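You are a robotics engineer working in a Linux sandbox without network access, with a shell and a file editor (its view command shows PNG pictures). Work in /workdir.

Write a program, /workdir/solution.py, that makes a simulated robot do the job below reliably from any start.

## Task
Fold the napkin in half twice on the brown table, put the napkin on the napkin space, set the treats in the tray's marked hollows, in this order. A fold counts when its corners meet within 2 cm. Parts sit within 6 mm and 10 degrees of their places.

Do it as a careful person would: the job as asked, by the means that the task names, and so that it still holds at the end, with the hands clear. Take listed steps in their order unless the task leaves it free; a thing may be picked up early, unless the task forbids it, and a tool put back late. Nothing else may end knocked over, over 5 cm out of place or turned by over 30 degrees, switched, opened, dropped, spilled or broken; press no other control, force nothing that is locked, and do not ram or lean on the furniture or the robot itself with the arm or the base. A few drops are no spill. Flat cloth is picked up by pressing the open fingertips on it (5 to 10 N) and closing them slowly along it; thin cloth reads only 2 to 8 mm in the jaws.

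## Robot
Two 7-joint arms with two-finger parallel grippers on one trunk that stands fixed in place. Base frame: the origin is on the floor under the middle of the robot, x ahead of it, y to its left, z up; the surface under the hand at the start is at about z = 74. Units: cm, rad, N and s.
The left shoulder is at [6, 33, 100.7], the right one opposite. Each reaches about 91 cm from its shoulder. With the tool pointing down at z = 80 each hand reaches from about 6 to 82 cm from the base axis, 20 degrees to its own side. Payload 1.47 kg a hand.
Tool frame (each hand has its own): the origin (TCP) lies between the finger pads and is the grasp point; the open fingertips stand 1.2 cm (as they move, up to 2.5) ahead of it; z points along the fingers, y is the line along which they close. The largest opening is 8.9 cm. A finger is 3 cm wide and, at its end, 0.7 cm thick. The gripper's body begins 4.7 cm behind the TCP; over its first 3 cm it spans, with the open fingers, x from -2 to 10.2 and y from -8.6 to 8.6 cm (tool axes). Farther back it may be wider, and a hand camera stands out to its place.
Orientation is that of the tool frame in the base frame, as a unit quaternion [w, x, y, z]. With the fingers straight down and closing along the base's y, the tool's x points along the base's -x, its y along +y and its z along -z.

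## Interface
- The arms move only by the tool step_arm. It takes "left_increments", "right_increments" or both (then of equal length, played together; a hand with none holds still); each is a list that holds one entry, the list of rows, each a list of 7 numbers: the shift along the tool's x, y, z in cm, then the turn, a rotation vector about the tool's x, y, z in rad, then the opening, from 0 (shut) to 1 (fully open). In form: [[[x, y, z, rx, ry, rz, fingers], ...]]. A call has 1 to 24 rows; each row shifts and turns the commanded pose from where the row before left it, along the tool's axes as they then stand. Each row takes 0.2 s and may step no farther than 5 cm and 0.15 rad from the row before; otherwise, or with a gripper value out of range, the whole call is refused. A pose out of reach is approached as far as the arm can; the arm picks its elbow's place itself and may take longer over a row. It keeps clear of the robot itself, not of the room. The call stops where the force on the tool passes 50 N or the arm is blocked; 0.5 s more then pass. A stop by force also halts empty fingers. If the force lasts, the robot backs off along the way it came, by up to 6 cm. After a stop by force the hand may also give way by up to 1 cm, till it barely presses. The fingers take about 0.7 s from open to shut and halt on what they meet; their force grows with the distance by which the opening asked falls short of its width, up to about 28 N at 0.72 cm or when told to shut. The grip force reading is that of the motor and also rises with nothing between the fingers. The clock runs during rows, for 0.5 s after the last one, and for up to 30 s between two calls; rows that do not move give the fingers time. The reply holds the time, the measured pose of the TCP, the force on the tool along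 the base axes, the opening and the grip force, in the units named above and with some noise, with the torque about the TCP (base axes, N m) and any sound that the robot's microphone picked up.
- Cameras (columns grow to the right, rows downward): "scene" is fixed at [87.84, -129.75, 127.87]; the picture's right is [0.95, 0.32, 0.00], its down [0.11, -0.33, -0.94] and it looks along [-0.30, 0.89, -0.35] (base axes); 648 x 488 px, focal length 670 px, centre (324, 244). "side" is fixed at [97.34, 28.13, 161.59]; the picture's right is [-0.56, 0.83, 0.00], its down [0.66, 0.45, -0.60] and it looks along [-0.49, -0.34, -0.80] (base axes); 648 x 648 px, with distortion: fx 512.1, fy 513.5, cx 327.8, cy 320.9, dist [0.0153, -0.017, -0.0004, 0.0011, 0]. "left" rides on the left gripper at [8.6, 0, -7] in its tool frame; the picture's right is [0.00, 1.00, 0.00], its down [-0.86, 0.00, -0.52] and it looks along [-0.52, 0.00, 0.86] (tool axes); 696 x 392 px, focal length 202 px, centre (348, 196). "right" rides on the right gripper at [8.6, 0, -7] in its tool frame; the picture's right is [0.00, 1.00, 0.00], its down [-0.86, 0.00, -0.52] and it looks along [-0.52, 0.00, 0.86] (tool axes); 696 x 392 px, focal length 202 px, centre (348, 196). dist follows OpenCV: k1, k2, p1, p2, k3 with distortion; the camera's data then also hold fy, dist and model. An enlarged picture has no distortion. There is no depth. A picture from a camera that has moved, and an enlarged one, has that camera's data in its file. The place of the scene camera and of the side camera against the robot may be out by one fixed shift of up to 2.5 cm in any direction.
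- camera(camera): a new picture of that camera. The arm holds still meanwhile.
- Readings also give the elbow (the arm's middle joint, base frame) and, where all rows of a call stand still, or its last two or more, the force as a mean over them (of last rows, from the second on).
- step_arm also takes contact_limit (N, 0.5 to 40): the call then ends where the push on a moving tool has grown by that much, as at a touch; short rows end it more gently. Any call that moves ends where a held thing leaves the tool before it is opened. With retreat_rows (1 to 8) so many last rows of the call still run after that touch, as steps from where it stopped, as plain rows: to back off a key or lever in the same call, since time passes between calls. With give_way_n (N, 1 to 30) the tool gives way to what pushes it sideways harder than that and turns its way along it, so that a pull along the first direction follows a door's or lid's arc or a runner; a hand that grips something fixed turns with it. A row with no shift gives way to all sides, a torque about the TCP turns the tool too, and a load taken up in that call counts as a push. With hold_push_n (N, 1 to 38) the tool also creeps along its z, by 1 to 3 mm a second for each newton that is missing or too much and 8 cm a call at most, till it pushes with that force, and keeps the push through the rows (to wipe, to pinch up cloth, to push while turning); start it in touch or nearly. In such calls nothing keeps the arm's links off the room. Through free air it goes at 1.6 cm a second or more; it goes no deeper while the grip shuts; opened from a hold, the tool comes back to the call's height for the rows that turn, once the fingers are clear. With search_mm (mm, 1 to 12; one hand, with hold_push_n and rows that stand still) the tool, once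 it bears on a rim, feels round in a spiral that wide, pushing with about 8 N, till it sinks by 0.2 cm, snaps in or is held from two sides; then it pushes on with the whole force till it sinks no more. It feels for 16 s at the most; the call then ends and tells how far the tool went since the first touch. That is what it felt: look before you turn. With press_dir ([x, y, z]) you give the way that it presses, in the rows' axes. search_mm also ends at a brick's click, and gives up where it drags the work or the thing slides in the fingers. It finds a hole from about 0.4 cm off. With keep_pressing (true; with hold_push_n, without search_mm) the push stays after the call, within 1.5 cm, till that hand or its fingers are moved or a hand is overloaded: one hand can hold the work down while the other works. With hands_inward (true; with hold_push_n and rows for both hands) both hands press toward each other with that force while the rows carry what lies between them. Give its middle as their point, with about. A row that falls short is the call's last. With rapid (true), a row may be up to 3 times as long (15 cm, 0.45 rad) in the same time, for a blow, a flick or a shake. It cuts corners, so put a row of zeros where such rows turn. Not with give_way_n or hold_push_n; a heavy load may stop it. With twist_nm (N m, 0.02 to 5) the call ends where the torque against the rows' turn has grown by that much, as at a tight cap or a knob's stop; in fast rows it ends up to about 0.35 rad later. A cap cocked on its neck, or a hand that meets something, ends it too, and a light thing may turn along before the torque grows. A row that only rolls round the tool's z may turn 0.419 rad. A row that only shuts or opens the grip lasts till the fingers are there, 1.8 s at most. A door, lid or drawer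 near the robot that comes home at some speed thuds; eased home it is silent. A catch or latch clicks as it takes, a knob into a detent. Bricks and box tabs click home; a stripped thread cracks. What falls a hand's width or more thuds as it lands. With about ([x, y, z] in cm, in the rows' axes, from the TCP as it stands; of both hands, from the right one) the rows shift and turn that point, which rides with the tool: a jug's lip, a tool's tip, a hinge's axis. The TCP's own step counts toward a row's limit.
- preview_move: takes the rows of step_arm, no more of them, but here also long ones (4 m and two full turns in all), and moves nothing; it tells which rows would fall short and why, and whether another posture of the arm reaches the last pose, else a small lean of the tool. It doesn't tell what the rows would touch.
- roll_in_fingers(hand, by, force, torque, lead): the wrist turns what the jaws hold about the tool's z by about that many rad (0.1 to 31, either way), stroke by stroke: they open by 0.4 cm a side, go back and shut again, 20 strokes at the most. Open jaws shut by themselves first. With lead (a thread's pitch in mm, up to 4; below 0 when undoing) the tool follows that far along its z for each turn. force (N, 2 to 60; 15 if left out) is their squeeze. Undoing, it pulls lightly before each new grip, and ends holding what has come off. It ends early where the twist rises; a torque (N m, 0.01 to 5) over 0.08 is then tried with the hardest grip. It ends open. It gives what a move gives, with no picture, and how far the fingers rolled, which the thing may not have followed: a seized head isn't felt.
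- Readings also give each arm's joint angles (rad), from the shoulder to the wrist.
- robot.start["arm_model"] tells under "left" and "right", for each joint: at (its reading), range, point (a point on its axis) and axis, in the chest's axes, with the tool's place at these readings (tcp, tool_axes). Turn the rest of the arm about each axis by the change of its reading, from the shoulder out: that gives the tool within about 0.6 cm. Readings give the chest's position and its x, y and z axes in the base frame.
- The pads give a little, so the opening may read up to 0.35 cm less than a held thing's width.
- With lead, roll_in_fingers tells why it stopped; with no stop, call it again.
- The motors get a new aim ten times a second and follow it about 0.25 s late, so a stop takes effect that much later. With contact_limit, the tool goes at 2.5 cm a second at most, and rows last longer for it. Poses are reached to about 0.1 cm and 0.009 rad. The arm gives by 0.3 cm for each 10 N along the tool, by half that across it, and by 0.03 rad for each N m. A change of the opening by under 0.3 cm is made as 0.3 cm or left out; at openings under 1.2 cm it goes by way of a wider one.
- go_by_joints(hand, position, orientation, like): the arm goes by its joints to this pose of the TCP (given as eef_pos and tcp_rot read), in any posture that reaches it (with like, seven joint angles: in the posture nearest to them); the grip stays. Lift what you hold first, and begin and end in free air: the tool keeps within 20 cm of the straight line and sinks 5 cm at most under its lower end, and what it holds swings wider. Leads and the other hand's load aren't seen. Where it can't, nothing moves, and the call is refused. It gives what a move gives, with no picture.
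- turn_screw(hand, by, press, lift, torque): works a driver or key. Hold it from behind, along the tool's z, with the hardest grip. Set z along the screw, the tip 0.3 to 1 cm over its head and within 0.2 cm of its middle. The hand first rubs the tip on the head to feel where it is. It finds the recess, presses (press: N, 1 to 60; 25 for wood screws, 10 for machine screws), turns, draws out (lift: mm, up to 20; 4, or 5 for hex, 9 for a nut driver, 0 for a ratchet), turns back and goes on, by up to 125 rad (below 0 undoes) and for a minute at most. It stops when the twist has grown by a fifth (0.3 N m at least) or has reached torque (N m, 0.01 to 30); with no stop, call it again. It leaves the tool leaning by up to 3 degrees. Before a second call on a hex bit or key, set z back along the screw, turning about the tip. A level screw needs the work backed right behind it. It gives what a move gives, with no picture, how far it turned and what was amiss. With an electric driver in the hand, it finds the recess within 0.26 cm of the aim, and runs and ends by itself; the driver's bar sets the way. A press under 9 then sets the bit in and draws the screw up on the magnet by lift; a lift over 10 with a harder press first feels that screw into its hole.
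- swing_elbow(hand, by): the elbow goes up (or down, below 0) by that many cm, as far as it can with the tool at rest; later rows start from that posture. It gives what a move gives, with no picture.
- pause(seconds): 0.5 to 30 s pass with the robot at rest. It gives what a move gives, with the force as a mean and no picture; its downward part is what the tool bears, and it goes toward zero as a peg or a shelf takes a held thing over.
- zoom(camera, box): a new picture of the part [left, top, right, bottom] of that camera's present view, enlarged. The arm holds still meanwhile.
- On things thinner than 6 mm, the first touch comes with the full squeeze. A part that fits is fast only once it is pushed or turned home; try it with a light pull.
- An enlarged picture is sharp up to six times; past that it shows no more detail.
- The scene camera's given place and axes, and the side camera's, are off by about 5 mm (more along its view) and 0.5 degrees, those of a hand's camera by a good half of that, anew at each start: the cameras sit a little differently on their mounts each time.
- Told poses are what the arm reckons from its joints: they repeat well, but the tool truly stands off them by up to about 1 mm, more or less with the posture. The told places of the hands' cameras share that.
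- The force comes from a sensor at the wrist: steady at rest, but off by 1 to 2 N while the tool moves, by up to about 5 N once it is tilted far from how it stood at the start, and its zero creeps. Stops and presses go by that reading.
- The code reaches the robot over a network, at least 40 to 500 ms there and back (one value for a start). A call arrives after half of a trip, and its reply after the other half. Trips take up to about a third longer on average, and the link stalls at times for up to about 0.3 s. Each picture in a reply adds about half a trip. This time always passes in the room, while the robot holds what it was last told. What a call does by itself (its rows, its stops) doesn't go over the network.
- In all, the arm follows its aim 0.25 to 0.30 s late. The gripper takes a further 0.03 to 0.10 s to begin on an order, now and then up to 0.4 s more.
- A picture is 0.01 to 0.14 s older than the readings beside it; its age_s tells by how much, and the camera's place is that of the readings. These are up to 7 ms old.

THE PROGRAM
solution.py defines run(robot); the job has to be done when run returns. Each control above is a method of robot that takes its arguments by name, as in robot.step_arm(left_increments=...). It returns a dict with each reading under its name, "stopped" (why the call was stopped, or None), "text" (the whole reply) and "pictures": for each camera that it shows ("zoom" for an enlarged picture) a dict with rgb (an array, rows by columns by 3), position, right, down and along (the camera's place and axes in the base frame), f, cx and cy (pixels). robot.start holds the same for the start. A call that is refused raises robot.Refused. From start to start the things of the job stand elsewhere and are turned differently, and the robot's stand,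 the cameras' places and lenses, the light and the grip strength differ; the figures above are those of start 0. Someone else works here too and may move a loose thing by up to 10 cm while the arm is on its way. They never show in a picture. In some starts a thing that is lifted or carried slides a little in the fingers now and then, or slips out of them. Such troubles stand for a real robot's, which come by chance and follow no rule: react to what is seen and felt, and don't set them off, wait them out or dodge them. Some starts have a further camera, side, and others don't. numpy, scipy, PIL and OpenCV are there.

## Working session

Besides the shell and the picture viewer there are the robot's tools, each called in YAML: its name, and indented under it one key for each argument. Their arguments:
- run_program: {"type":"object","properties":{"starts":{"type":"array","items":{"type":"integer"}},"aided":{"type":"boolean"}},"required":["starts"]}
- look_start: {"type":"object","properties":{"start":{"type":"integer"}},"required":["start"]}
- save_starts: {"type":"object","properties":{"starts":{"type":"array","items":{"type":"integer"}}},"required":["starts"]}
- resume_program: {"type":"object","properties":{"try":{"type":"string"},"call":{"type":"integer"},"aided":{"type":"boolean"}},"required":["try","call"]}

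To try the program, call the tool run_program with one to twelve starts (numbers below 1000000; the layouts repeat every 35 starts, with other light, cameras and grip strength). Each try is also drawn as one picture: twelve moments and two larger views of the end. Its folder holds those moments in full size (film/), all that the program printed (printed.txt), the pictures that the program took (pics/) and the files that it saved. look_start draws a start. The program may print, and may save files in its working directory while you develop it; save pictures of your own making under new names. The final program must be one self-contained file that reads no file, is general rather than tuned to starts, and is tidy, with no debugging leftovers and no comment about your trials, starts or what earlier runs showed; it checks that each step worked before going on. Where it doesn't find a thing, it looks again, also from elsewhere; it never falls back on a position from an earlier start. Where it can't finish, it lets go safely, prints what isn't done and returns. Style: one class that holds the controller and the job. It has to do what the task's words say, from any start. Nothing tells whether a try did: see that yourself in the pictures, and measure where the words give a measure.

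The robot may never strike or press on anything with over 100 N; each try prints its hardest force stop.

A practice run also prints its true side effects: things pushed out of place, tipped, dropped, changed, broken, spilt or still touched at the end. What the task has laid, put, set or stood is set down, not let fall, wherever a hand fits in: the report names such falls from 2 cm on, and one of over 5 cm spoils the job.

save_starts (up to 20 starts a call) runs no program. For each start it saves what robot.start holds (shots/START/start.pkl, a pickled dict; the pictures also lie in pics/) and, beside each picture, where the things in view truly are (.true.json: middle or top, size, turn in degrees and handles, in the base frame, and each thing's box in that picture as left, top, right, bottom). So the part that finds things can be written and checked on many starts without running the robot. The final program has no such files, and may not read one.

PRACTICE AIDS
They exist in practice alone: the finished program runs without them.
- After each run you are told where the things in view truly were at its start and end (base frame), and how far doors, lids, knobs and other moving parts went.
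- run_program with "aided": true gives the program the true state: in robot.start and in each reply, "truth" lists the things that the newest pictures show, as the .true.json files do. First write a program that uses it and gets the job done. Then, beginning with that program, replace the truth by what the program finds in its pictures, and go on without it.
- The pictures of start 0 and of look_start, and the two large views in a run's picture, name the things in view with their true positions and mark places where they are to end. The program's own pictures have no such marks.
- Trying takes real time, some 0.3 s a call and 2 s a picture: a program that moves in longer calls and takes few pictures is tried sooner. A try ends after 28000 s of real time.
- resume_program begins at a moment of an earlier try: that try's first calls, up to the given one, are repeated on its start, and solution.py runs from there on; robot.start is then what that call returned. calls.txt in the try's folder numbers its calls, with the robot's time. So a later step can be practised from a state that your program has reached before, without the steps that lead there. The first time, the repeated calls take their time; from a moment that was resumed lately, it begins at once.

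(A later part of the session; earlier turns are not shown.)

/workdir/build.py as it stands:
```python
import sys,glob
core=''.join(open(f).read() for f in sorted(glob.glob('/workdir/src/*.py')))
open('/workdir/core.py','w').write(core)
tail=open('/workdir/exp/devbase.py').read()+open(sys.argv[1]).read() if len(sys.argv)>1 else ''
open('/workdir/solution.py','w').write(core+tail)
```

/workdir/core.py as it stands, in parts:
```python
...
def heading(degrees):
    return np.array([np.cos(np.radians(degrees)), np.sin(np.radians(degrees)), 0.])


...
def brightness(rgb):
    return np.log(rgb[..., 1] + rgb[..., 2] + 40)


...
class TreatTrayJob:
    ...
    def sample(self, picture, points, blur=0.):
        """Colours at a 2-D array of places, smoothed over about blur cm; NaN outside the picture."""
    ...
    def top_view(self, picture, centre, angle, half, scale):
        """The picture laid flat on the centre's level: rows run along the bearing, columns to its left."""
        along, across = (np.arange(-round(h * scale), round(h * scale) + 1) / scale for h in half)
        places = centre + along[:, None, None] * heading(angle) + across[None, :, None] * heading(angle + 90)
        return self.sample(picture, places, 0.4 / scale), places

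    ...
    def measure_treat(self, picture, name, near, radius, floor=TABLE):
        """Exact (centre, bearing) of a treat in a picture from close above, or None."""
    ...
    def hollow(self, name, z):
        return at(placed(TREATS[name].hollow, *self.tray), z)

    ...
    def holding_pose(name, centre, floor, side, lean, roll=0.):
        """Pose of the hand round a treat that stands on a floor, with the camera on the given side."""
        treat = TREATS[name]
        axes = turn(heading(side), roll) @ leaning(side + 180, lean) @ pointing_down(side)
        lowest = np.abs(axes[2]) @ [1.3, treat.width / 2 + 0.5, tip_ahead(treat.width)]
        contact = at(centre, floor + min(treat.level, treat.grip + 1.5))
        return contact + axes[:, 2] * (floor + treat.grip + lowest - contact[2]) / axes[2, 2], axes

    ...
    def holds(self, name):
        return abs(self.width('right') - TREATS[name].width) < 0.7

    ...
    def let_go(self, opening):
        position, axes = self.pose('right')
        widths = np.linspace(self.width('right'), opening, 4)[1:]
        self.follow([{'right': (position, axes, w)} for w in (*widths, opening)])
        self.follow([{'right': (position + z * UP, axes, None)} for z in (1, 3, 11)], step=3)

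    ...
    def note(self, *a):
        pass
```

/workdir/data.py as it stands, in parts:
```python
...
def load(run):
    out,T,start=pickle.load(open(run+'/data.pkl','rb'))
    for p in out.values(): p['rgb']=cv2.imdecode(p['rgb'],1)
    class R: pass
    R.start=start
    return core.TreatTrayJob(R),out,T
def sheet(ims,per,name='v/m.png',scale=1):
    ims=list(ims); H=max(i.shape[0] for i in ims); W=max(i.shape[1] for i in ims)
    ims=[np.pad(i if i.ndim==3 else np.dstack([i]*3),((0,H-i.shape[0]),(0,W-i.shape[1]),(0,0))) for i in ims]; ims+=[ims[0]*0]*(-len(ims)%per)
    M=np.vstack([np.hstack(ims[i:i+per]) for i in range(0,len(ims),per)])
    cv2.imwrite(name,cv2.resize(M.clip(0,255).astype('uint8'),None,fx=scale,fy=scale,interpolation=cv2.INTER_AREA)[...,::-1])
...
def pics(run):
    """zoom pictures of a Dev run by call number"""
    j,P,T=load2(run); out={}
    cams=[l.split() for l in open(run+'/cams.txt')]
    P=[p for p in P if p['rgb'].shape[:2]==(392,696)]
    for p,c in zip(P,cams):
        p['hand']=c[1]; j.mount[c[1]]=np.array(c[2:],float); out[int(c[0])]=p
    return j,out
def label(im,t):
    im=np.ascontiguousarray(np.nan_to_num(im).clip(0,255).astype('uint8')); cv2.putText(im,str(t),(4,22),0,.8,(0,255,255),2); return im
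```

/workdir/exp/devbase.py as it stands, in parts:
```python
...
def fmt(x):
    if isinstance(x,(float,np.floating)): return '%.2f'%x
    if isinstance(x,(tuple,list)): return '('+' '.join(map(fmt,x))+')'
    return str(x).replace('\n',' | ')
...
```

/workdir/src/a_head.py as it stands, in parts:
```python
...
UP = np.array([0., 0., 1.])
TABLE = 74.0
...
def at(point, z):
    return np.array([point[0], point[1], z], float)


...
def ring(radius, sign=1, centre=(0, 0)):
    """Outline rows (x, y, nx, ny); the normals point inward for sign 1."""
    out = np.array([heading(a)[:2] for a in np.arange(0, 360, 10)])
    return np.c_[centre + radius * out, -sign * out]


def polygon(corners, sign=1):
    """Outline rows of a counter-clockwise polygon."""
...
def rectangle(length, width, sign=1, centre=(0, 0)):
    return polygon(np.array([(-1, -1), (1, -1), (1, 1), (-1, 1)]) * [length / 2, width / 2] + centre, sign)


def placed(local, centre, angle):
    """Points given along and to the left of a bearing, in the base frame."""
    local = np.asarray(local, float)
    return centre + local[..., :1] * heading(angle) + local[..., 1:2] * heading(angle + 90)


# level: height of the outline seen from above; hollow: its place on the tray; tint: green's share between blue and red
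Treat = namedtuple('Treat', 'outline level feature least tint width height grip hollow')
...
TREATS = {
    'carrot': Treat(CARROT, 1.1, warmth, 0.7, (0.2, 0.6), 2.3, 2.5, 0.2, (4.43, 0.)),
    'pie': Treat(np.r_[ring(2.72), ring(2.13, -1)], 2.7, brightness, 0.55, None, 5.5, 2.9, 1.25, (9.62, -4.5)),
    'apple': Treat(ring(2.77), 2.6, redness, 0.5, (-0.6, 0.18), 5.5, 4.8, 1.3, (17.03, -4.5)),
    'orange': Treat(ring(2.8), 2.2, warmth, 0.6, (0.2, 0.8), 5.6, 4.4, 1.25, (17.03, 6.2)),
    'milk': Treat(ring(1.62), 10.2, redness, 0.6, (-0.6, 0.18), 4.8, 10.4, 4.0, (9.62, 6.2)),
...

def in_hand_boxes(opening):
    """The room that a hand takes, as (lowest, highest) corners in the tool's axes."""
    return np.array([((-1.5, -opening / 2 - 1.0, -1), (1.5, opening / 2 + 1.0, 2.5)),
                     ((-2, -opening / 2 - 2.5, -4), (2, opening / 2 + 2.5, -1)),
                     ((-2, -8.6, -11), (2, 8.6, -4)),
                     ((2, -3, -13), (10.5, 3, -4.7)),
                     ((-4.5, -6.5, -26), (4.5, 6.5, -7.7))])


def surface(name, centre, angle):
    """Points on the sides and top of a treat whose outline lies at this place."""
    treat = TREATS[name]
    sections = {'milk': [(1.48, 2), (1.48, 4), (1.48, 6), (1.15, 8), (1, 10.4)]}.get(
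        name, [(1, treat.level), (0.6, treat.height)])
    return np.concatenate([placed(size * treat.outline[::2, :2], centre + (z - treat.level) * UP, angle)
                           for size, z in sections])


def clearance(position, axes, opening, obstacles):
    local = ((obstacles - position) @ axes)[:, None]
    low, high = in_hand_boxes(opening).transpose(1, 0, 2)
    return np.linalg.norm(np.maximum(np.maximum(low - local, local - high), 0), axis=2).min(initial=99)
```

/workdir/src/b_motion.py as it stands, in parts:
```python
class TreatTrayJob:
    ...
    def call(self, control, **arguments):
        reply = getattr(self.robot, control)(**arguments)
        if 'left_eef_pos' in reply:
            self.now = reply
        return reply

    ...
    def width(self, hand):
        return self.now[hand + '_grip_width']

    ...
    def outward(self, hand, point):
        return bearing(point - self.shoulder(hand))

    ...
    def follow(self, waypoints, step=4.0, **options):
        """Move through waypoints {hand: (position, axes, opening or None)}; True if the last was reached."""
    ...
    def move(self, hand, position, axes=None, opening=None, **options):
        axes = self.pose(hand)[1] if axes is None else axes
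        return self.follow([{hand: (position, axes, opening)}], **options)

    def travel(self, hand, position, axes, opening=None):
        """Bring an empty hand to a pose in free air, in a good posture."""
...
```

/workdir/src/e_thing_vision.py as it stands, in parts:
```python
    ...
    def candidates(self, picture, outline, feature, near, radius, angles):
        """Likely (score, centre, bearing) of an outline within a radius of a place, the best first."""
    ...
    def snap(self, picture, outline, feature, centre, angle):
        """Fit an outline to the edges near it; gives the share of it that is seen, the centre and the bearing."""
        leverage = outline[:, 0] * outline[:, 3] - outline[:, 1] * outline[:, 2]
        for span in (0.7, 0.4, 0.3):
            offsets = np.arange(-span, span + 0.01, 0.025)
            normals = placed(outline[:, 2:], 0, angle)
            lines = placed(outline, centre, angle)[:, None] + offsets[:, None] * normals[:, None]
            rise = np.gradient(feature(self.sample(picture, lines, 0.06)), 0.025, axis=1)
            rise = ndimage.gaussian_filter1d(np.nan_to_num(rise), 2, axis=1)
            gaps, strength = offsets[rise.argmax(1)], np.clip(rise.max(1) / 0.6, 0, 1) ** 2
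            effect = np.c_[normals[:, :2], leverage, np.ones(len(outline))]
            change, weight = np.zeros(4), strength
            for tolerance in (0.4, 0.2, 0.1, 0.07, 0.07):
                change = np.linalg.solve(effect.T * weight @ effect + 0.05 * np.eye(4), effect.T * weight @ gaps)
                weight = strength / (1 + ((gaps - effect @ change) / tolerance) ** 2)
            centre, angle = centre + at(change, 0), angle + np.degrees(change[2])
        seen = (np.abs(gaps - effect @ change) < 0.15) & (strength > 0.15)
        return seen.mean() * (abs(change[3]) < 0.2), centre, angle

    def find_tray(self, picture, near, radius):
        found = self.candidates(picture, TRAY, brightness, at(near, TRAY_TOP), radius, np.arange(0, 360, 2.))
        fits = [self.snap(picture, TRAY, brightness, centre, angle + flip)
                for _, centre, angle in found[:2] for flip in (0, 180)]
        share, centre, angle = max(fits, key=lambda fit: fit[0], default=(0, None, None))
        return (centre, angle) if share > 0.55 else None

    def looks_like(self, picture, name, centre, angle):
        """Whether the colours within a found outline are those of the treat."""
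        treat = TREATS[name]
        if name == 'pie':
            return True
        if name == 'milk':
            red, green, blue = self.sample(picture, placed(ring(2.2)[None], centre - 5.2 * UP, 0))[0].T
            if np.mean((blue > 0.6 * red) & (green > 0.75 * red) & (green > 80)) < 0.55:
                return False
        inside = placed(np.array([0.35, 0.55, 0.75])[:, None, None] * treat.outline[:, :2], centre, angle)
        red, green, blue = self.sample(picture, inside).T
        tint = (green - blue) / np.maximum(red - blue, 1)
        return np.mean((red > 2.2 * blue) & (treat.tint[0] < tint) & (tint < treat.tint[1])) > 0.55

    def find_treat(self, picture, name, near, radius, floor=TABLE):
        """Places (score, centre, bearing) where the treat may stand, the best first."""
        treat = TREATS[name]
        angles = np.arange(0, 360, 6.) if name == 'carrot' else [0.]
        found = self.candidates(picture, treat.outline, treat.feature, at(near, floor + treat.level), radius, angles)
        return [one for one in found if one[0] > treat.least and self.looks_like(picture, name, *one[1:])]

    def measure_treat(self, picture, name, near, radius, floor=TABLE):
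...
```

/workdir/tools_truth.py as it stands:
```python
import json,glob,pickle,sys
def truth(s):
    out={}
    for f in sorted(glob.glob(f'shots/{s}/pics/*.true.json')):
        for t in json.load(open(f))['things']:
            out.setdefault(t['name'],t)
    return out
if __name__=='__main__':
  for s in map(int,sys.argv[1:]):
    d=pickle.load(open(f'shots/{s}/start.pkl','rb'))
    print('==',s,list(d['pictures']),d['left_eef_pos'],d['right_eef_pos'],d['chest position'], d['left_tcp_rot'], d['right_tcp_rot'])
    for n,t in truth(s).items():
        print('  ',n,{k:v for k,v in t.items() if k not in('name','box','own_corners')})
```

View /workdir/v/m.png

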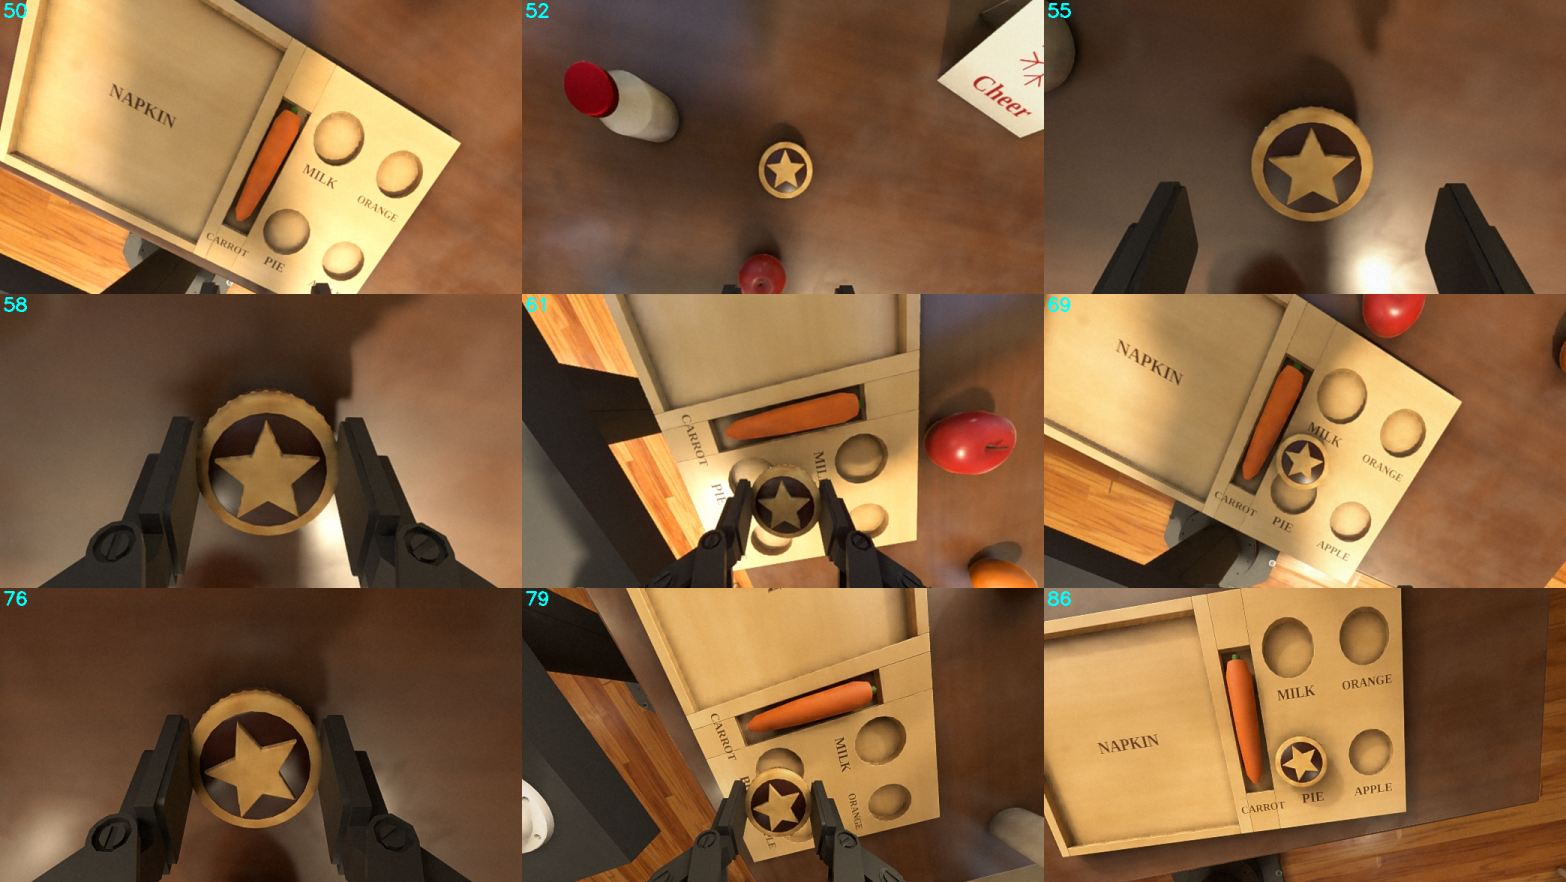

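```bash
cd /workdir && ls runs/020_start0 runs/020_start12; cat runs/020_start0/printed.txt | cut -c1-600; python - <<'E'
import json,glob
f=sorted(glob.glob('shots/0/pics/*scene*.true.json'))[0]
d=json.load(open(f))
for t in (d['things'] if isinstance(d,dict) else d):
    print({k:v for k,v in t.items() if k not in('box',)})
E
sed -n 70,86p runs/020_start0/calls.txt | cut -c1-300
```

```text
runs/020_start0:
calls.txt
cams.txt
film
film.png
log.txt
pics
printed.txt
solution.py

runs/020_start12:
calls.txt
cams.txt
film
film.png
log.txt
pics
printed.txt
solution.py
The pie: I cannot find it.
car 0.19 z75.9 t89 pie 0.14 z76.2 t0 app 0.20 z77.2 t0 ora 0.05 z77.0 t0 mil 0.31 z80.0 t0 real 372
{'name': 'napkin', 'centre': [50.6, 17.4, 74.2], 'corners': [[34.2, 2.1, 74.0], [66.2, 1.2, 74.1], [66.8, 33.1, 74.0], [34.8, 33.3, 74.0]], 'top_z': 75.2, 'own_corners': [[34.8, 33.3, 74.0], [34.2, 2.1, 74.0], [66.2, 1.2, 74.1], [66.8, 33.1, 74.0]], 'lies_open': 1.0}
{'name': 'brown table', 'top': [66.0, -5.0, 74.0], 'size': [123.0, 68.0], 'yaw': -90.0}
{'name': 'napkin space', 'top': [47.1, -22.0, 74.8], 'size': [20.8, 20.8], 'yaw': -94.0}
{'name': 'wooden treat tray', 'centre': [46.5, -31.1, 74.9], 'size': [41.3, 23.0, 1.8], 'yaw': -94.0, 'tilt': 0, 'foot_top_z': [74.0, 75.8]}
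{'name': 'small milk bottle', 'centre': [65.8, -58.3, 79.2], 'size': [4.8, 4.8, 10.4], 'yaw': 145.0, 'tilt': 0, 'foot_top_z': [74.0, 84.4]}
{'name': 'mince pie', 'centre': [78.4, -30.0, 75.4], 'size': [5.5, 5.5, 2.9], 'yaw': -69.0, 'tilt': 0, 'foot_top_z': [74.0, 76.9]}
{'name': 'small orange', 'centre': [68.8, -30.2, 76.2], 'size': [5.6, 5.6, 4.4], 'yaw': 134.0, 'tilt': 0, 'foot_top_z': [74.0, 78.4]}
{'name': 'small apple', 'centre': [78.0, -13.7, 76.4], 'size': [5.5, 5.5, 4.8], 'yaw': -91.0, 'tilt': 0, 'foot_top_z': [74.0, 78.8]}
{'name': 'carrot', 'centre': [64.8, -11.9, 75.1], 'size': [2.5, 2.5, 11.6], 'yaw': 25.0, 'tilt': 89, 'foot_top_z': [73.6, 76.7]}
70 107.1 s zoom
71 108.5 s go_by_joints
72 110.7 s step_arm
73 110.8 s zoom
74 113.2 s step_arm
75 116.4 s step_arm
76 116.5 s zoom
77 121.5 s step_arm
78 121.6 s zoom
79 121.7 s zoom
80 123.0 s step_arm
81 127.5 s step_arm
82 129.5 s step_arm
83 131.1 s step_arm
84 132.1 s step_arm
85 134.9 s go_by_joints
86 135.0 s zoom
```

```bash
cd /workdir && cat > exp/pie.py <<'E'

@guarded
def run(j):
    k=j.start_no//35
    final,grip=[(5.3,1.25),(5.15,1.25),(5.0,1.25),(4.85,1.25),(4.6,1.25),(5.3,1.9)][k]
    TREATS['pie']=TREATS['pie']._replace(grip=grip)
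    c=np.array(j.T['pie']['centre']); side=j.outward('right',c)
    p,R=j.holding_pose('pie',c,TABLE,side,14)
    j.travel('right',p+5*UP,R,7.7)
    j.follow([{'right':(p+z*UP,R,None)} for z in (2.5,1.2,.4,0)],step=1.5)
    out=[]
    for w in final+np.array([1.6,1.2,.8,.4,0]):
        j.follow([{'right':(p,R,w)}]*2); out.append((w,j.width('right'),j.now['right_finger_force']))
    j.move('right',p+6*UP,step=2); j.call('zoom',camera='right',box=[198,150,498,320])
    out.append((j.width('right'),j.now['right_finger_force'],j.T['pie']['centre'][2],j.T['pie']['tilt']))
    j.move('right',p+6*UP+[-10,0,0],step=2.5);j.move('right',p+6*UP,step=2.5); j.call('zoom',camera='right',box=[198,150,498,320])
    out.append((j.width('right'),j.now['right_finger_force'],j.T['pie']['centre'][2],j.T['pie']['tilt']))
    j.move('right',p,step=1); j.let_go(7.5)
    print(fmt(out))
E
python build.py exp/pie.py
```

```text
(no output)
```

run_program:
  starts: [0,35,70,105,140,175]
  aided: true

```text
start 0: the program ran to its end; ended at 24 s after 16 calls; force stops 0; side effects: none; picture: runs/021_start0/film.png
truly, at the start (base frame, cm): napkin middle [50.6, 17.4, 74.2], its own corners [[34.8, 33.3, 74.0], [34.2, 2.1, 74.0], [66.2, 1.2, 74.1], [66.8, 33.1, 74.0]], 100% lying open; brown table top [66.0, -5.0, 74.0], turned -90.0 degrees; napkin space top [47.1, -22.0, 74.8], turned -94.0 degrees; wooden treat tray middle [46.5, -31.1, 74.9], turned -94.0 degrees; small milk bottle middle [65.8, -58.3, 79.2], turned 145.0 degrees; mince pie middle [78.4, -30.0, 75.4], turned -69.0 degrees; small orange middle [68.8, -30.2, 76.2], turned 134.0 degrees; small apple middle [78.0, -13.7, 76.4], turned -91.0 degrees; carrot middle [64.8, -11.9, 75.1], turned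 25.0 degrees
truly, at the end (base frame, cm): napkin middle [50.6, 17.4, 74.2], its own corners [[34.8, 33.3, 74.0], [34.2, 2.1, 74.0], [66.2, 1.2, 74.1], [66.8, 33.1, 74.0]], 100% lying open; brown table top [66.0, -5.0, 74.0], turned -90.0 degrees; napkin space top [47.1, -22.0, 74.8], turned -94.0 degrees; wooden treat tray middle [46.5, -31.1, 74.9], turned -94.0 degrees; small milk bottle middle [65.8, -58.3, 79.2], turned 145.0 degrees; mince pie middle [78.4, -30.0, 75.4], turned -69.0 degrees; small orange middle [68.8, -30.2, 76.2], turned 134.0 degrees; small apple middle [78.0, -13.7, 76.4], turned -91.0 degrees; carrot middle [64.8, -11.9, 75.1], turned 25.0 degrees; white greeting card middle [92.0, -51.0, 79.3], turned -106.0 degrees; blue greeting card middle [92.0, 7.0, 79.3], turned -81.0 degrees
((6.90 6.88 0.10) (6.50 6.50 0.10) (6.10 6.08 0.00) (5.70 5.66 0.10) (5.30 5.40 1.30) (5.40 1.40 81.50 0) (5.40 1.50 81.40 0))

start 35: the program ran to its end; ended at 26 s after 16 calls; force stops 0; side effects: none; picture: runs/021_start35/film.png
truly, at the start (base frame, cm): napkin middle [50.6, 17.4, 74.2], its own corners [[34.8, 33.2, 74.0], [34.2, 2.1, 74.0], [66.2, 1.1, 74.1], [66.8, 33.1, 74.0]], 100% lying open; brown table top [66.0, -5.0, 74.0], turned -90.0 degrees; napkin space top [47.1, -22.0, 74.8], turned -94.0 degrees; wooden treat tray middle [46.5, -31.1, 74.9], turned -94.0 degrees; small milk bottle middle [65.7, -58.3, 79.2], turned 145.0 degrees; mince pie middle [78.3, -30.0, 75.4], turned -69.0 degrees; small orange middle [68.8, -30.3, 76.2], turned 134.0 degrees; small apple middle [78.0, -13.7, 76.4], turned -91.0 degrees; carrot middle [64.8, -11.9, 75.1], turned 25.0 degrees
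truly, at the end (base frame, cm): napkin middle [50.6, 17.4, 74.2], its own corners [[34.8, 33.2, 74.0], [34.2, 2.1, 74.0], [66.2, 1.1, 74.1], [66.8, 33.1, 74.0]], 100% lying open; brown table top [66.0, -5.0, 74.0], turned -90.0 degrees; napkin space top [47.1, -22.0, 74.8], turned -94.0 degrees; wooden treat tray middle [46.5, -31.1, 74.9], turned -94.0 degrees; small milk bottle middle [65.7, -58.3, 79.2], turned 145.0 degrees; mince pie middle [78.4, -30.0, 75.4], turned -69.0 degrees; small orange middle [68.8, -30.3, 76.2], turned 134.0 degrees; small apple middle [78.0, -13.7, 76.4], turned -91.0 degrees; carrot middle [64.8, -11.9, 75.1], turned 25.0 degrees; white greeting card middle [92.0, -51.0, 79.3], turned -106.0 degrees; blue greeting card middle [92.0, 7.0, 79.3], turned -81.0 degrees
((6.75 6.81 0.10) (6.35 6.39 0.00) (5.95 6.00 0.00) (5.55 5.59 0.10) (5.15 5.31 4.90) (5.31 4.20 81.40 0) (5.31 4.20 81.40 0))

start 70: the program ran to its end; ended at 24 s after 16 calls; force stops 0; side effects: none; picture: runs/021_start70/film.png
truly, at the start (base frame, cm): napkin middle [50.6, 17.4, 74.2], its own corners [[34.8, 33.2, 74.0], [34.2, 2.1, 74.0], [66.2, 1.1, 74.1], [66.8, 33.1, 74.0]], 100% lying open; brown table top [66.0, -5.0, 74.0], turned -90.0 degrees; napkin space top [47.1, -22.0, 74.8], turned -94.0 degrees; wooden treat tray middle [46.5, -31.1, 74.9], turned -94.0 degrees; small milk bottle middle [65.7, -58.3, 79.2], turned 145.0 degrees; mince pie middle [78.3, -30.0, 75.4], turned -69.0 degrees; small orange middle [68.8, -30.3, 76.2], turned 134.0 degrees; small apple middle [78.0, -13.7, 76.4], turned -91.0 degrees; carrot middle [64.8, -11.9, 75.1], turned 25.0 degrees
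truly, at the end (base frame, cm): napkin middle [50.6, 17.4, 74.2], its own corners [[34.8, 33.2, 74.0], [34.2, 2.1, 74.0], [66.2, 1.1, 74.1], [66.8, 33.1, 74.0]], 100% lying open; brown table top [66.0, -5.0, 74.0], turned -90.0 degrees; napkin space top [47.1, -22.0, 74.8], turned -94.0 degrees; wooden treat tray middle [46.5, -31.1, 74.9], turned -94.0 degrees; small milk bottle middle [65.7, -58.3, 79.2], turned 145.0 degrees; mince pie middle [84.8, -29.6, 75.4], turned -68.0 degrees; small orange middle [68.8, -30.3, 76.2], turned 134.0 degrees; small apple middle [78.0, -13.7, 76.4], turned -91.0 degrees; carrot middle [64.8, -11.9, 75.1], turned 25.0 degrees; white greeting card middle [92.0, -51.0, 79.3], turned -106.0 degrees; blue greeting card middle [92.0, 7.0, 79.3], turned -81.0 degrees
((6.60 6.60 0.00) (6.20 6.20 0.10) (5.80 5.80 0.00) (5.40 5.40 0.10) (5.00 5.00 0.10) (5.00 0.10 75.40 0) (5.00 0.10 75.40 0))

start 105: the program ran to its end; ended at 26 s after 16 calls; force stops 0; side effects: none; picture: runs/021_start105/film.png
truly, at the start (base frame, cm): napkin middle [50.6, 17.4, 74.2], its own corners [[34.8, 33.2, 74.0], [34.2, 2.1, 74.0], [66.2, 1.1, 74.1], [66.8, 33.1, 74.0]], 100% lying open; brown table top [66.0, -5.0, 74.0], turned -90.0 degrees; napkin space top [47.1, -22.0, 74.8], turned -94.0 degrees; wooden treat tray middle [46.5, -31.1, 74.9], turned -94.0 degrees; small milk bottle middle [65.7, -58.3, 79.2], turned 145.0 degrees; mince pie middle [78.3, -30.0, 75.4], turned -69.0 degrees; small orange middle [68.8, -30.3, 76.2], turned 134.0 degrees; small apple middle [78.0, -13.7, 76.4], turned -91.0 degrees; carrot middle [64.8, -11.9, 75.1], turned 25.0 degrees
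truly, at the end (base frame, cm): napkin middle [50.6, 17.4, 74.2], its own corners [[34.8, 33.2, 74.0], [34.2, 2.1, 74.0], [66.2, 1.1, 74.1], [66.8, 33.1, 74.0]], 100% lying open; brown table top [66.0, -5.0, 74.0], turned -90.0 degrees; napkin space top [47.1, -22.0, 74.8], turned -94.0 degrees; wooden treat tray middle [46.5, -31.1, 74.9], turned -94.0 degrees; small milk bottle middle [65.7, -58.3, 79.2], turned 145.0 degrees; mince pie middle [78.5, -29.8, 75.4], turned -69.0 degrees; small orange middle [68.8, -30.3, 76.2], turned 134.0 degrees; small apple middle [78.0, -13.7, 76.4], turned -91.0 degrees; carrot middle [64.8, -11.9, 75.1], turned 25.0 degrees; white greeting card middle [92.0, -51.0, 79.3], turned -106.0 degrees; blue greeting card middle [92.0, 7.0, 79.3], turned -81.0 degrees
((6.45 6.48 0.00) (6.05 6.07 0.10) (5.65 5.69 0.10) (5.25 5.21 21.50) (4.85 5.16 9.40) (5.16 7.90 81.60 0) (5.16 8.10 81.50 0))

start 140: the program ran to its end; ended at 27 s after 16 calls; force stops 0; side effects: none; picture: runs/021_start140/film.png
truly, at the start (base frame, cm): napkin middle [50.6, 17.4, 74.2], its own corners [[34.8, 33.2, 74.0], [34.2, 2.1, 74.0], [66.2, 1.1, 74.1], [66.8, 33.1, 74.0]], 100% lying open; brown table top [66.0, -5.0, 74.0], turned -90.0 degrees; napkin space top [47.1, -22.0, 74.8], turned -94.0 degrees; wooden treat tray middle [46.5, -31.1, 74.9], turned -94.0 degrees; small milk bottle middle [65.7, -58.3, 79.2], turned 145.0 degrees; mince pie middle [78.3, -30.0, 75.4], turned -69.0 degrees; small orange middle [68.8, -30.3, 76.2], turned 134.0 degrees; small apple middle [78.0, -13.7, 76.4], turned -91.0 degrees; carrot middle [64.8, -11.9, 75.1], turned 25.0 degrees
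truly, at the end (base frame, cm): napkin middle [50.6, 17.4, 74.2], its own corners [[34.8, 33.2, 74.0], [34.2, 2.1, 74.0], [66.2, 1.1, 74.1], [66.8, 33.1, 74.0]], 100% lying open; brown table top [66.0, -5.0, 74.0], turned -90.0 degrees; napkin space top [47.1, -22.0, 74.8], turned -94.0 degrees; wooden treat tray middle [46.5, -31.1, 74.9], turned -94.0 degrees; small milk bottle middle [65.7, -58.3, 79.2], turned 145.0 degrees; mince pie middle [78.5, -30.0, 75.4], turned -69.0 degrees; small orange middle [68.8, -30.3, 76.2], turned 134.0 degrees; small apple middle [78.0, -13.7, 76.4], turned -91.0 degrees; carrot middle [64.8, -11.9, 75.1], turned 25.0 degrees; white greeting card middle [92.0, -51.0, 79.3], turned -106.0 degrees; blue greeting card middle [92.0, 7.0, 79.3], turned -81.0 degrees
((6.20 6.21 0.10) (5.80 5.79 0.00) (5.40 5.43 0.90) (5.00 5.28 7.40) (4.60 5.25 13.50) (5.25 13.50 81.30 0) (5.25 13.60 81.30 0))

start 175: the program ran to its end; ended at 26 s after 16 calls; force stops 0; side effects: none; picture: runs/021_start175/film.png
truly, at the start (base frame, cm): napkin middle [50.6, 17.4, 74.2], its own corners [[34.8, 33.2, 74.0], [34.2, 2.1, 74.0], [66.2, 1.1, 74.1], [66.8, 33.1, 74.0]], 100% lying open; brown table top [66.0, -5.0, 74.0], turned -90.0 degrees; napkin space top [47.1, -22.0, 74.8], turned -94.0 degrees; wooden treat tray middle [46.5, -31.1, 74.9], turned -94.0 degrees; small milk bottle middle [65.7, -58.3, 79.2], turned 145.0 degrees; mince pie middle [78.3, -30.0, 75.4], turned -69.0 degrees; small orange middle [68.8, -30.3, 76.2], turned 134.0 degrees; small apple middle [78.0, -13.7, 76.4], turned -91.0 degrees; carrot middle [64.8, -11.9, 75.1], turned 25.0 degrees
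truly, at the end (base frame, cm): napkin middle [50.6, 17.4, 74.2], its own corners [[34.8, 33.2, 74.0], [34.2, 2.1, 74.0], [66.2, 1.1, 74.1], [66.8, 33.1, 74.0]], 100% lying open; brown table top [66.0, -5.0, 74.0], turned -90.0 degrees; napkin space top [47.1, -22.0, 74.8], turned -94.0 degrees; wooden treat tray middle [46.5, -31.1, 74.9], turned -94.0 degrees; small milk bottle middle [65.7, -58.3, 79.2], turned 145.0 degrees; mince pie middle [78.4, -30.0, 75.4], turned -68.0 degrees; small orange middle [68.8, -30.3, 76.2], turned 134.0 degrees; small apple middle [78.0, -13.7, 76.4], turned -91.0 degrees; carrot middle [64.8, -11.9, 75.1], turned 25.0 degrees; white greeting card middle [92.0, -51.0, 79.3], turned -106.0 degrees; blue greeting card middle [92.0, 7.0, 79.3], turned -81.0 degrees
((6.90 6.87 0.10) (6.50 6.47 0.10) (6.10 6.09 0.10) (5.70 5.68 0.00) (5.30 5.31 1.10) (5.28 0.10 75.40 0) (5.28 0.10 75.40 0))
```

```bash
cd /workdir
python - <<'E'
import data,core,numpy as np,cv2
from core import *
j,P=data.pics('runs/020_start12')
c,a=j.measure_treat(P[55],'pie',j.measure_treat(P[52],'pie',(78,-17),13)[0],3)
print(c)
v,pl=j.top_view(P[55],c,0,(3.5,3.5),60)
g=brightness(v)
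r=np.arange(0.3,3.2,.02); out=[]
for a in range(0,360,2):
    s=brightness(j.sample(P[55],(c+r[:,None]*heading(a))[None]))[0]
    d=np.gradient(s); out.append(r[np.argmin(d[r<2.1])])
print(np.round(out[:72],2))
data.sheet([data.label(v,'pie'),data.label(P[192]['rgb'],192),data.label(P[240]['rgb'],240)],3,scale=.8)
E
```

```text
[ 78.91395421 -16.81516338  76.7       ]
[1.28 1.34 1.42 1.46 1.6  1.7  1.8  1.88 2.06 1.66 1.52 1.44 1.38 1.32
 1.22 1.18 1.14 1.1  1.06 1.02 0.98 0.98 0.96 0.92 0.92 0.9  0.9  0.9
 0.92 0.94 0.94 0.98 1.02 1.04 1.06 1.18 1.2  1.26 1.36 1.44 1.48 1.58
 1.7  2.08 1.94 1.94 1.88 1.76 1.66 1.56 2.08 1.42 1.38 1.32 1.26 1.24
 1.18 1.16 1.12 1.1  1.06 1.04 1.04 1.02 1.   1.02 1.04 1.06 1.1  1.12
 1.16 1.22]
```

View /workdir/v/m.png

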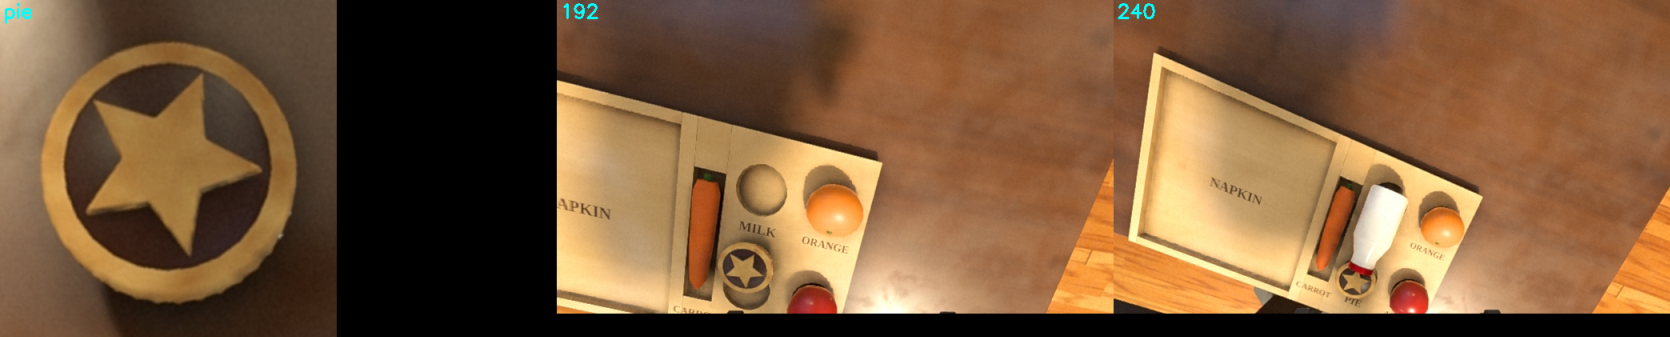

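```bash
cd /workdir && python - <<'E'
import re
p='src/a_head.py'; s=open(p).read()
a=s.index("# level: height of the outline"); b=s.index("def in_hand_boxes")
s=s[:a]+'''# outline, level: what is seen from above and how high it lies; turns: the bearings to try for it
# tint: green's share between blue and red; squeeze: opening asked of the jaws; grip: height of the fingertips
Treat = namedtuple('Treat', 'outline level turns feature least tint width squeeze height grip hollow')
CARROT_SIDE = [(-5.8, 0.9), (-4.6, 1.26), (1.2, 1.15), (4.95, 0.85), (5.9, 0.28)]
CARROT = polygon([(x, -y) for x, y in CARROT_SIDE] + CARROT_SIDE[::-1])
PIE = np.r_[ring(2.13, -1), polygon([heading(36 * n)[:2] * (0.95 if n % 2 else 2.0) for n in range(10)])]
TREATS = {
    'carrot': Treat(CARROT, 1.1, range(0, 360, 6), warmth, 0.7, (0.2, 0.6), 2.3, 1.5, 2.5, 0.2, (4.43, 0.)),
    'pie': Treat(PIE, 2.7, range(0, 72, 9), brightness, 0.55, None, 5.4, 4.9, 2.9, 1.25, (9.62, -4.5)),
    'apple': Treat(ring(2.77), 2.6, [0], redness, 0.5, (-0.6, 0.18), 5.5, 4.7, 4.8, 1.3, (17.03, -4.5)),
    'orange': Treat(ring(2.8), 2.2, [0], warmth, 0.6, (0.2, 0.8), 5.5, 4.7, 4.4, 1.25, (17.03, 6.2)),
    'milk': Treat(ring(1.62), 10.2, [0], redness, 0.6, (-0.6, 0.18), 4.8, 4.0, 10.4, 4.0, (9.62, 6.2)),
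}
TRAY_TOP, TRAY_FLOOR, TRAY_SIZE = TABLE + 1.8, TABLE + 0.8, (41.3, 23.0)
NAPKIN_SPACE, SPACE_SIDE = (-9.15, 0.), 20.85
TRAY_FRAME = np.r_[rectangle(*TRAY_SIZE), rectangle(SPACE_SIDE, SPACE_SIDE, -1, NAPKIN_SPACE),
                   rectangle(3.2, 14, -1, TREATS['carrot'].hollow)]
HOLLOWS = {name: ring(radius, -1, TREATS[name].hollow)
           for name, radius in (('pie', 2.6), ('apple', 2.4), ('orange', 2.4), ('milk', 2.55))}


'''+s[b:]
a=s.index("    sections = {'milk'"); b=s.index("def clearance")
s=s[:a]+'''    shape = CARROT if name == 'carrot' else ring(treat.width / 2)
    sections = [(1, treat.level), (0.6, treat.height)]
    if name == 'milk':
        sections = [(1, 2), (1, 4), (1, 6), (0.8, 8), (0.7, treat.height)]
    return np.concatenate([placed(size * shape[::2, :2], centre + (z - treat.level) * UP, angle)
                           for size, z in sections])


'''+s[b:]
open(p,'w').write(s)

p='src/e_thing_vision.py'; s=open(p).read()
s=s.replace('''            rise = ndimage.gaussian_filter1d(np.nan_to_num(rise), 2, axis=1)
''','''            in_view = max(np.isfinite(rise).all(1).sum(), 0.6 * len(outline))
            rise = ndimage.gaussian_filter1d(np.nan_to_num(rise), 2, axis=1)
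''').replace("return seen.mean() * (abs(change[3]) < 0.2), centre, angle","return seen.sum() / in_view * (abs(change[3]) < 0.2), centre, angle")
a=s.index("    def find_tray"); b=s.index("    def looks_like")
s=s[:a]+'''    def find_tray(self, picture, near, radius):
        """Enter the tray's place if the picture shows it; the treats that sit in it go along."""
        outline = np.concatenate([TRAY_FRAME] + [HOLLOWS[name] for name in HOLLOWS if name not in self.seated])
        angles = self.tray[1] + np.arange(-36, 37, 2.) if self.tray else np.arange(0, 360, 2.)
        found = self.candidates(picture, outline, brightness, at(near, TRAY_TOP), radius, angles)
        fits = [self.snap(picture, outline, brightness, centre, angle + flip)
                for _, centre, angle in found[:3] for flip in ((0,) if self.tray else (0, 180))]
        share, *tray = max(fits, key=lambda fit: fit[0], default=(0,))
        self.note('tray', share, self.tray and tray and (tray[0] - self.tray[0], tray[1] - self.tray[1]))
        if share > 0.5:
            self.tray = tuple(tray)
            for name in self.seated:
                self.treats[name] = self.hollow(name, TRAY_FLOOR + TREATS[name].level), self.tray[1] + 90
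        return share > 0.5

'''+s[b:]
s=s.replace('''        angles = np.arange(0, 360, 6.) if name == 'carrot' else [0.]
        found = self.candidates(picture, treat.outline, treat.feature, at(near, floor + treat.level), radius, angles)
        return [one for one in found if one[0] > treat.least and self.looks_like(picture, name, *one[1:])]
''','''        near = at(near, floor + treat.level)
        found = self.candidates(picture, treat.outline, treat.feature, near, radius, treat.turns)
        return [one for one in found if one[0] > treat.least and self.looks_like(picture, name, *one[1:])]
''')
s=s.replace('''        return np.mean((red > 2.2 * blue) & (treat.tint[0] < tint) & (tint < treat.tint[1])) > 0.55
''','''        if name == 'orange' and np.percentile(red, 10) < 0.55 * np.median(red):
            return False
        return np.mean((red > 2.2 * blue) & (treat.tint[0] < tint) & (tint < treat.tint[1])) > 0.55
''')
open(p,'w').write(s)
E
python build.py; cat t5.py | head -60
```

```text
from data import *
from core import *
from collections import defaultdict
np.set_printoptions(precision=2,suppress=True,linewidth=200)
N=dict(milk='small milk bottle',pie='mince pie',orange='small orange',apple='small apple',carrot='carrot')
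S=defaultdict(list)
for s,j,P,T in each():
  for p in (P[1],P[8]):
    for n in N:
        f=j.find_treat(p,n,[62,-25,0],45); tr=TREATS[n]
        for sc,c,a in f:
            d={k:apart(c,T[N[k]]['centre']) for k in N}; k=min(d,key=d.get)
            what=k+('' if d[k]<1.2 else '~') if d[k]<9 else 'other'
            if apart(c,T['napkin']['centre'])<19: what='napkin'
            elif apart(c,T['wooden treat tray']['centre'])<21 and d[k]>5: what='tray'
            
            S[n,what].append([sc,j.snap(p,tr.outline,tr.feature,c,a)[0]])
for k in sorted(S):
    a=np.array(S[k]); print(k,len(a),'min',a.min(0),'max',a.max(0))
```

```bash
cd /workdir && python t5.py; python - <<'E'
import data,core,numpy as np
from core import *
np.set_printoptions(precision=2,suppress=True)
j,P=data.pics('runs/020_start12')
j0,P0=data.pics('runs/020_start0')
j.note=j0.note=print
j.find_tray(P[32],(44,-8),16)
for n in (43,50,61,69,91,99,128,136,147,155,184,192,233,240): j.find_tray(P[n],j.tray[0],12)
for n in (69,99,192): print(j.measure_treat(P[n],'pie',j.hollow('pie',0),5,TRAY_TOP))
j0.find_tray(P0[32],(46,-31),16)
for n in (86,117,135,154): j0.find_tray(P0[n],j0.tray[0],12); print(j0.measure_treat(P0[n],'pie',j0.hollow('pie',0),5,TRAY_FLOOR),j0.hollow('pie',0))
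E
```

```text
('apple', 'apple') 13 min [0.59 0.  ] max [0.9  0.94]
('apple', 'napkin') 80 min [0.51 0.  ] max [0.9  0.71]
('carrot', 'carrot') 12 min [0.94 0.83] max [0.98 1.  ]
('carrot', 'carrot~') 2 min [0.73 0.  ] max [0.74 0.38]
('carrot', 'other') 2 min [0.73 0.6 ] max [0.73 0.65]
('milk', 'carrot~') 1 min [0.69 0.  ] max [0.69 0.  ]
('milk', 'milk') 11 min [0.67 0.75] max [0.98 1.03]
('milk', 'napkin') 1 min [0.83 0.  ] max [0.83 0.  ]
('orange', 'orange') 12 min [0.95 0.94] max [0.99 1.  ]
('pie', 'pie') 11 min [0.7  0.95] max [0.86 1.  ]
('pie', 'tray') 53 min [0.55 0.  ] max [0.7 0.7]
tray 1.0 None
tray 0.7931654676258992 (array([ 0.01, -0.03,  0.  ]), np.float64(0.030377768714345166))
tray 0.9933481152993349 (array([0.01, 0.04, 0.  ]), np.float64(-0.023053343971298546))
tray 0.8093994778067886 (array([-2.4 ,  0.03,  0.  ]), np.float64(-4.00804443820158))
tray 0.9205955334987593 (array([-0.01, -0.05,  0.  ]), np.float64(0.04797773627853985))
tray 0.8020833333333334 (array([-0.  ,  0.05,  0.  ]), np.float64(-0.08863159949140709))
tray 0.9276807980049875 (array([ 0.03, -0.05,  0.  ]), np.float64(0.0763016950559745))
tray 0.7371428571428571 (array([ 0.02, -0.01,  0.  ]), np.float64(-0.007933474385822592))
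tray 0.9134078212290503 (array([-0.01, -0.04,  0.  ]), np.float64(0.03359329082485374))
tray 0.7742857142857142 (array([0.01, 0.03, 0.  ]), np.float64(0.008096321290622654))
tray 0.8910614525139665 (array([-0.03, -0.01,  0.  ]), np.float64(-0.029821024551267783))
tray 0.6442577030812325 (array([0.11, 0.03, 0.  ]), np.float64(-0.01908821209343614))
tray 0.8705882352941177 (array([-0.06, -0.01,  0.  ]), np.float64(-0.00023371964658736033))
tray 0 []
tray 0.8276515151515151 (array([-0.01,  0.04,  0.  ]), np.float64(0.004240826478280724))
(array([ 40.42, -16.79,  78.5 ]), np.float64(10.352679097427107))
(array([ 40.25, -17.69,  78.5 ]), np.float64(45.956277734679006))
(array([ 40.37, -17.45,  78.5 ]), np.float64(45.79661477299264))
tray 0.9785714285714285 None
tray 0.9438202247191011 (array([-0.03,  0.04,  0.  ]), np.float64(-0.027302601251676606))
(array([ 41.43, -40.11,  77.5 ]), np.float64(15.76819727879408)) [ 41.4  -40.28   0.  ]
tray 0.8891752577319587 (array([-0.09,  0.01,  0.  ]), np.float64(-0.009140155377053816))
(array([ 41.36, -40.12,  77.5 ]), np.float64(15.378805903815655)) [ 41.31 -40.27   0.  ]
tray 0.7559523809523809 (array([ 0.04, -0.06,  0.  ]), np.float64(-0.026108012279507875))
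None [ 41.34 -40.33   0.  ]
tray 0.823170731707317 (array([ 0.46, -0.26,  0.  ]), np.float64(-0.8388486838499603))
(array([ 41.75, -40.3 ,  77.5 ]), np.float64(14.218134033609662)) [ 41.67 -40.51   0.  ]
```

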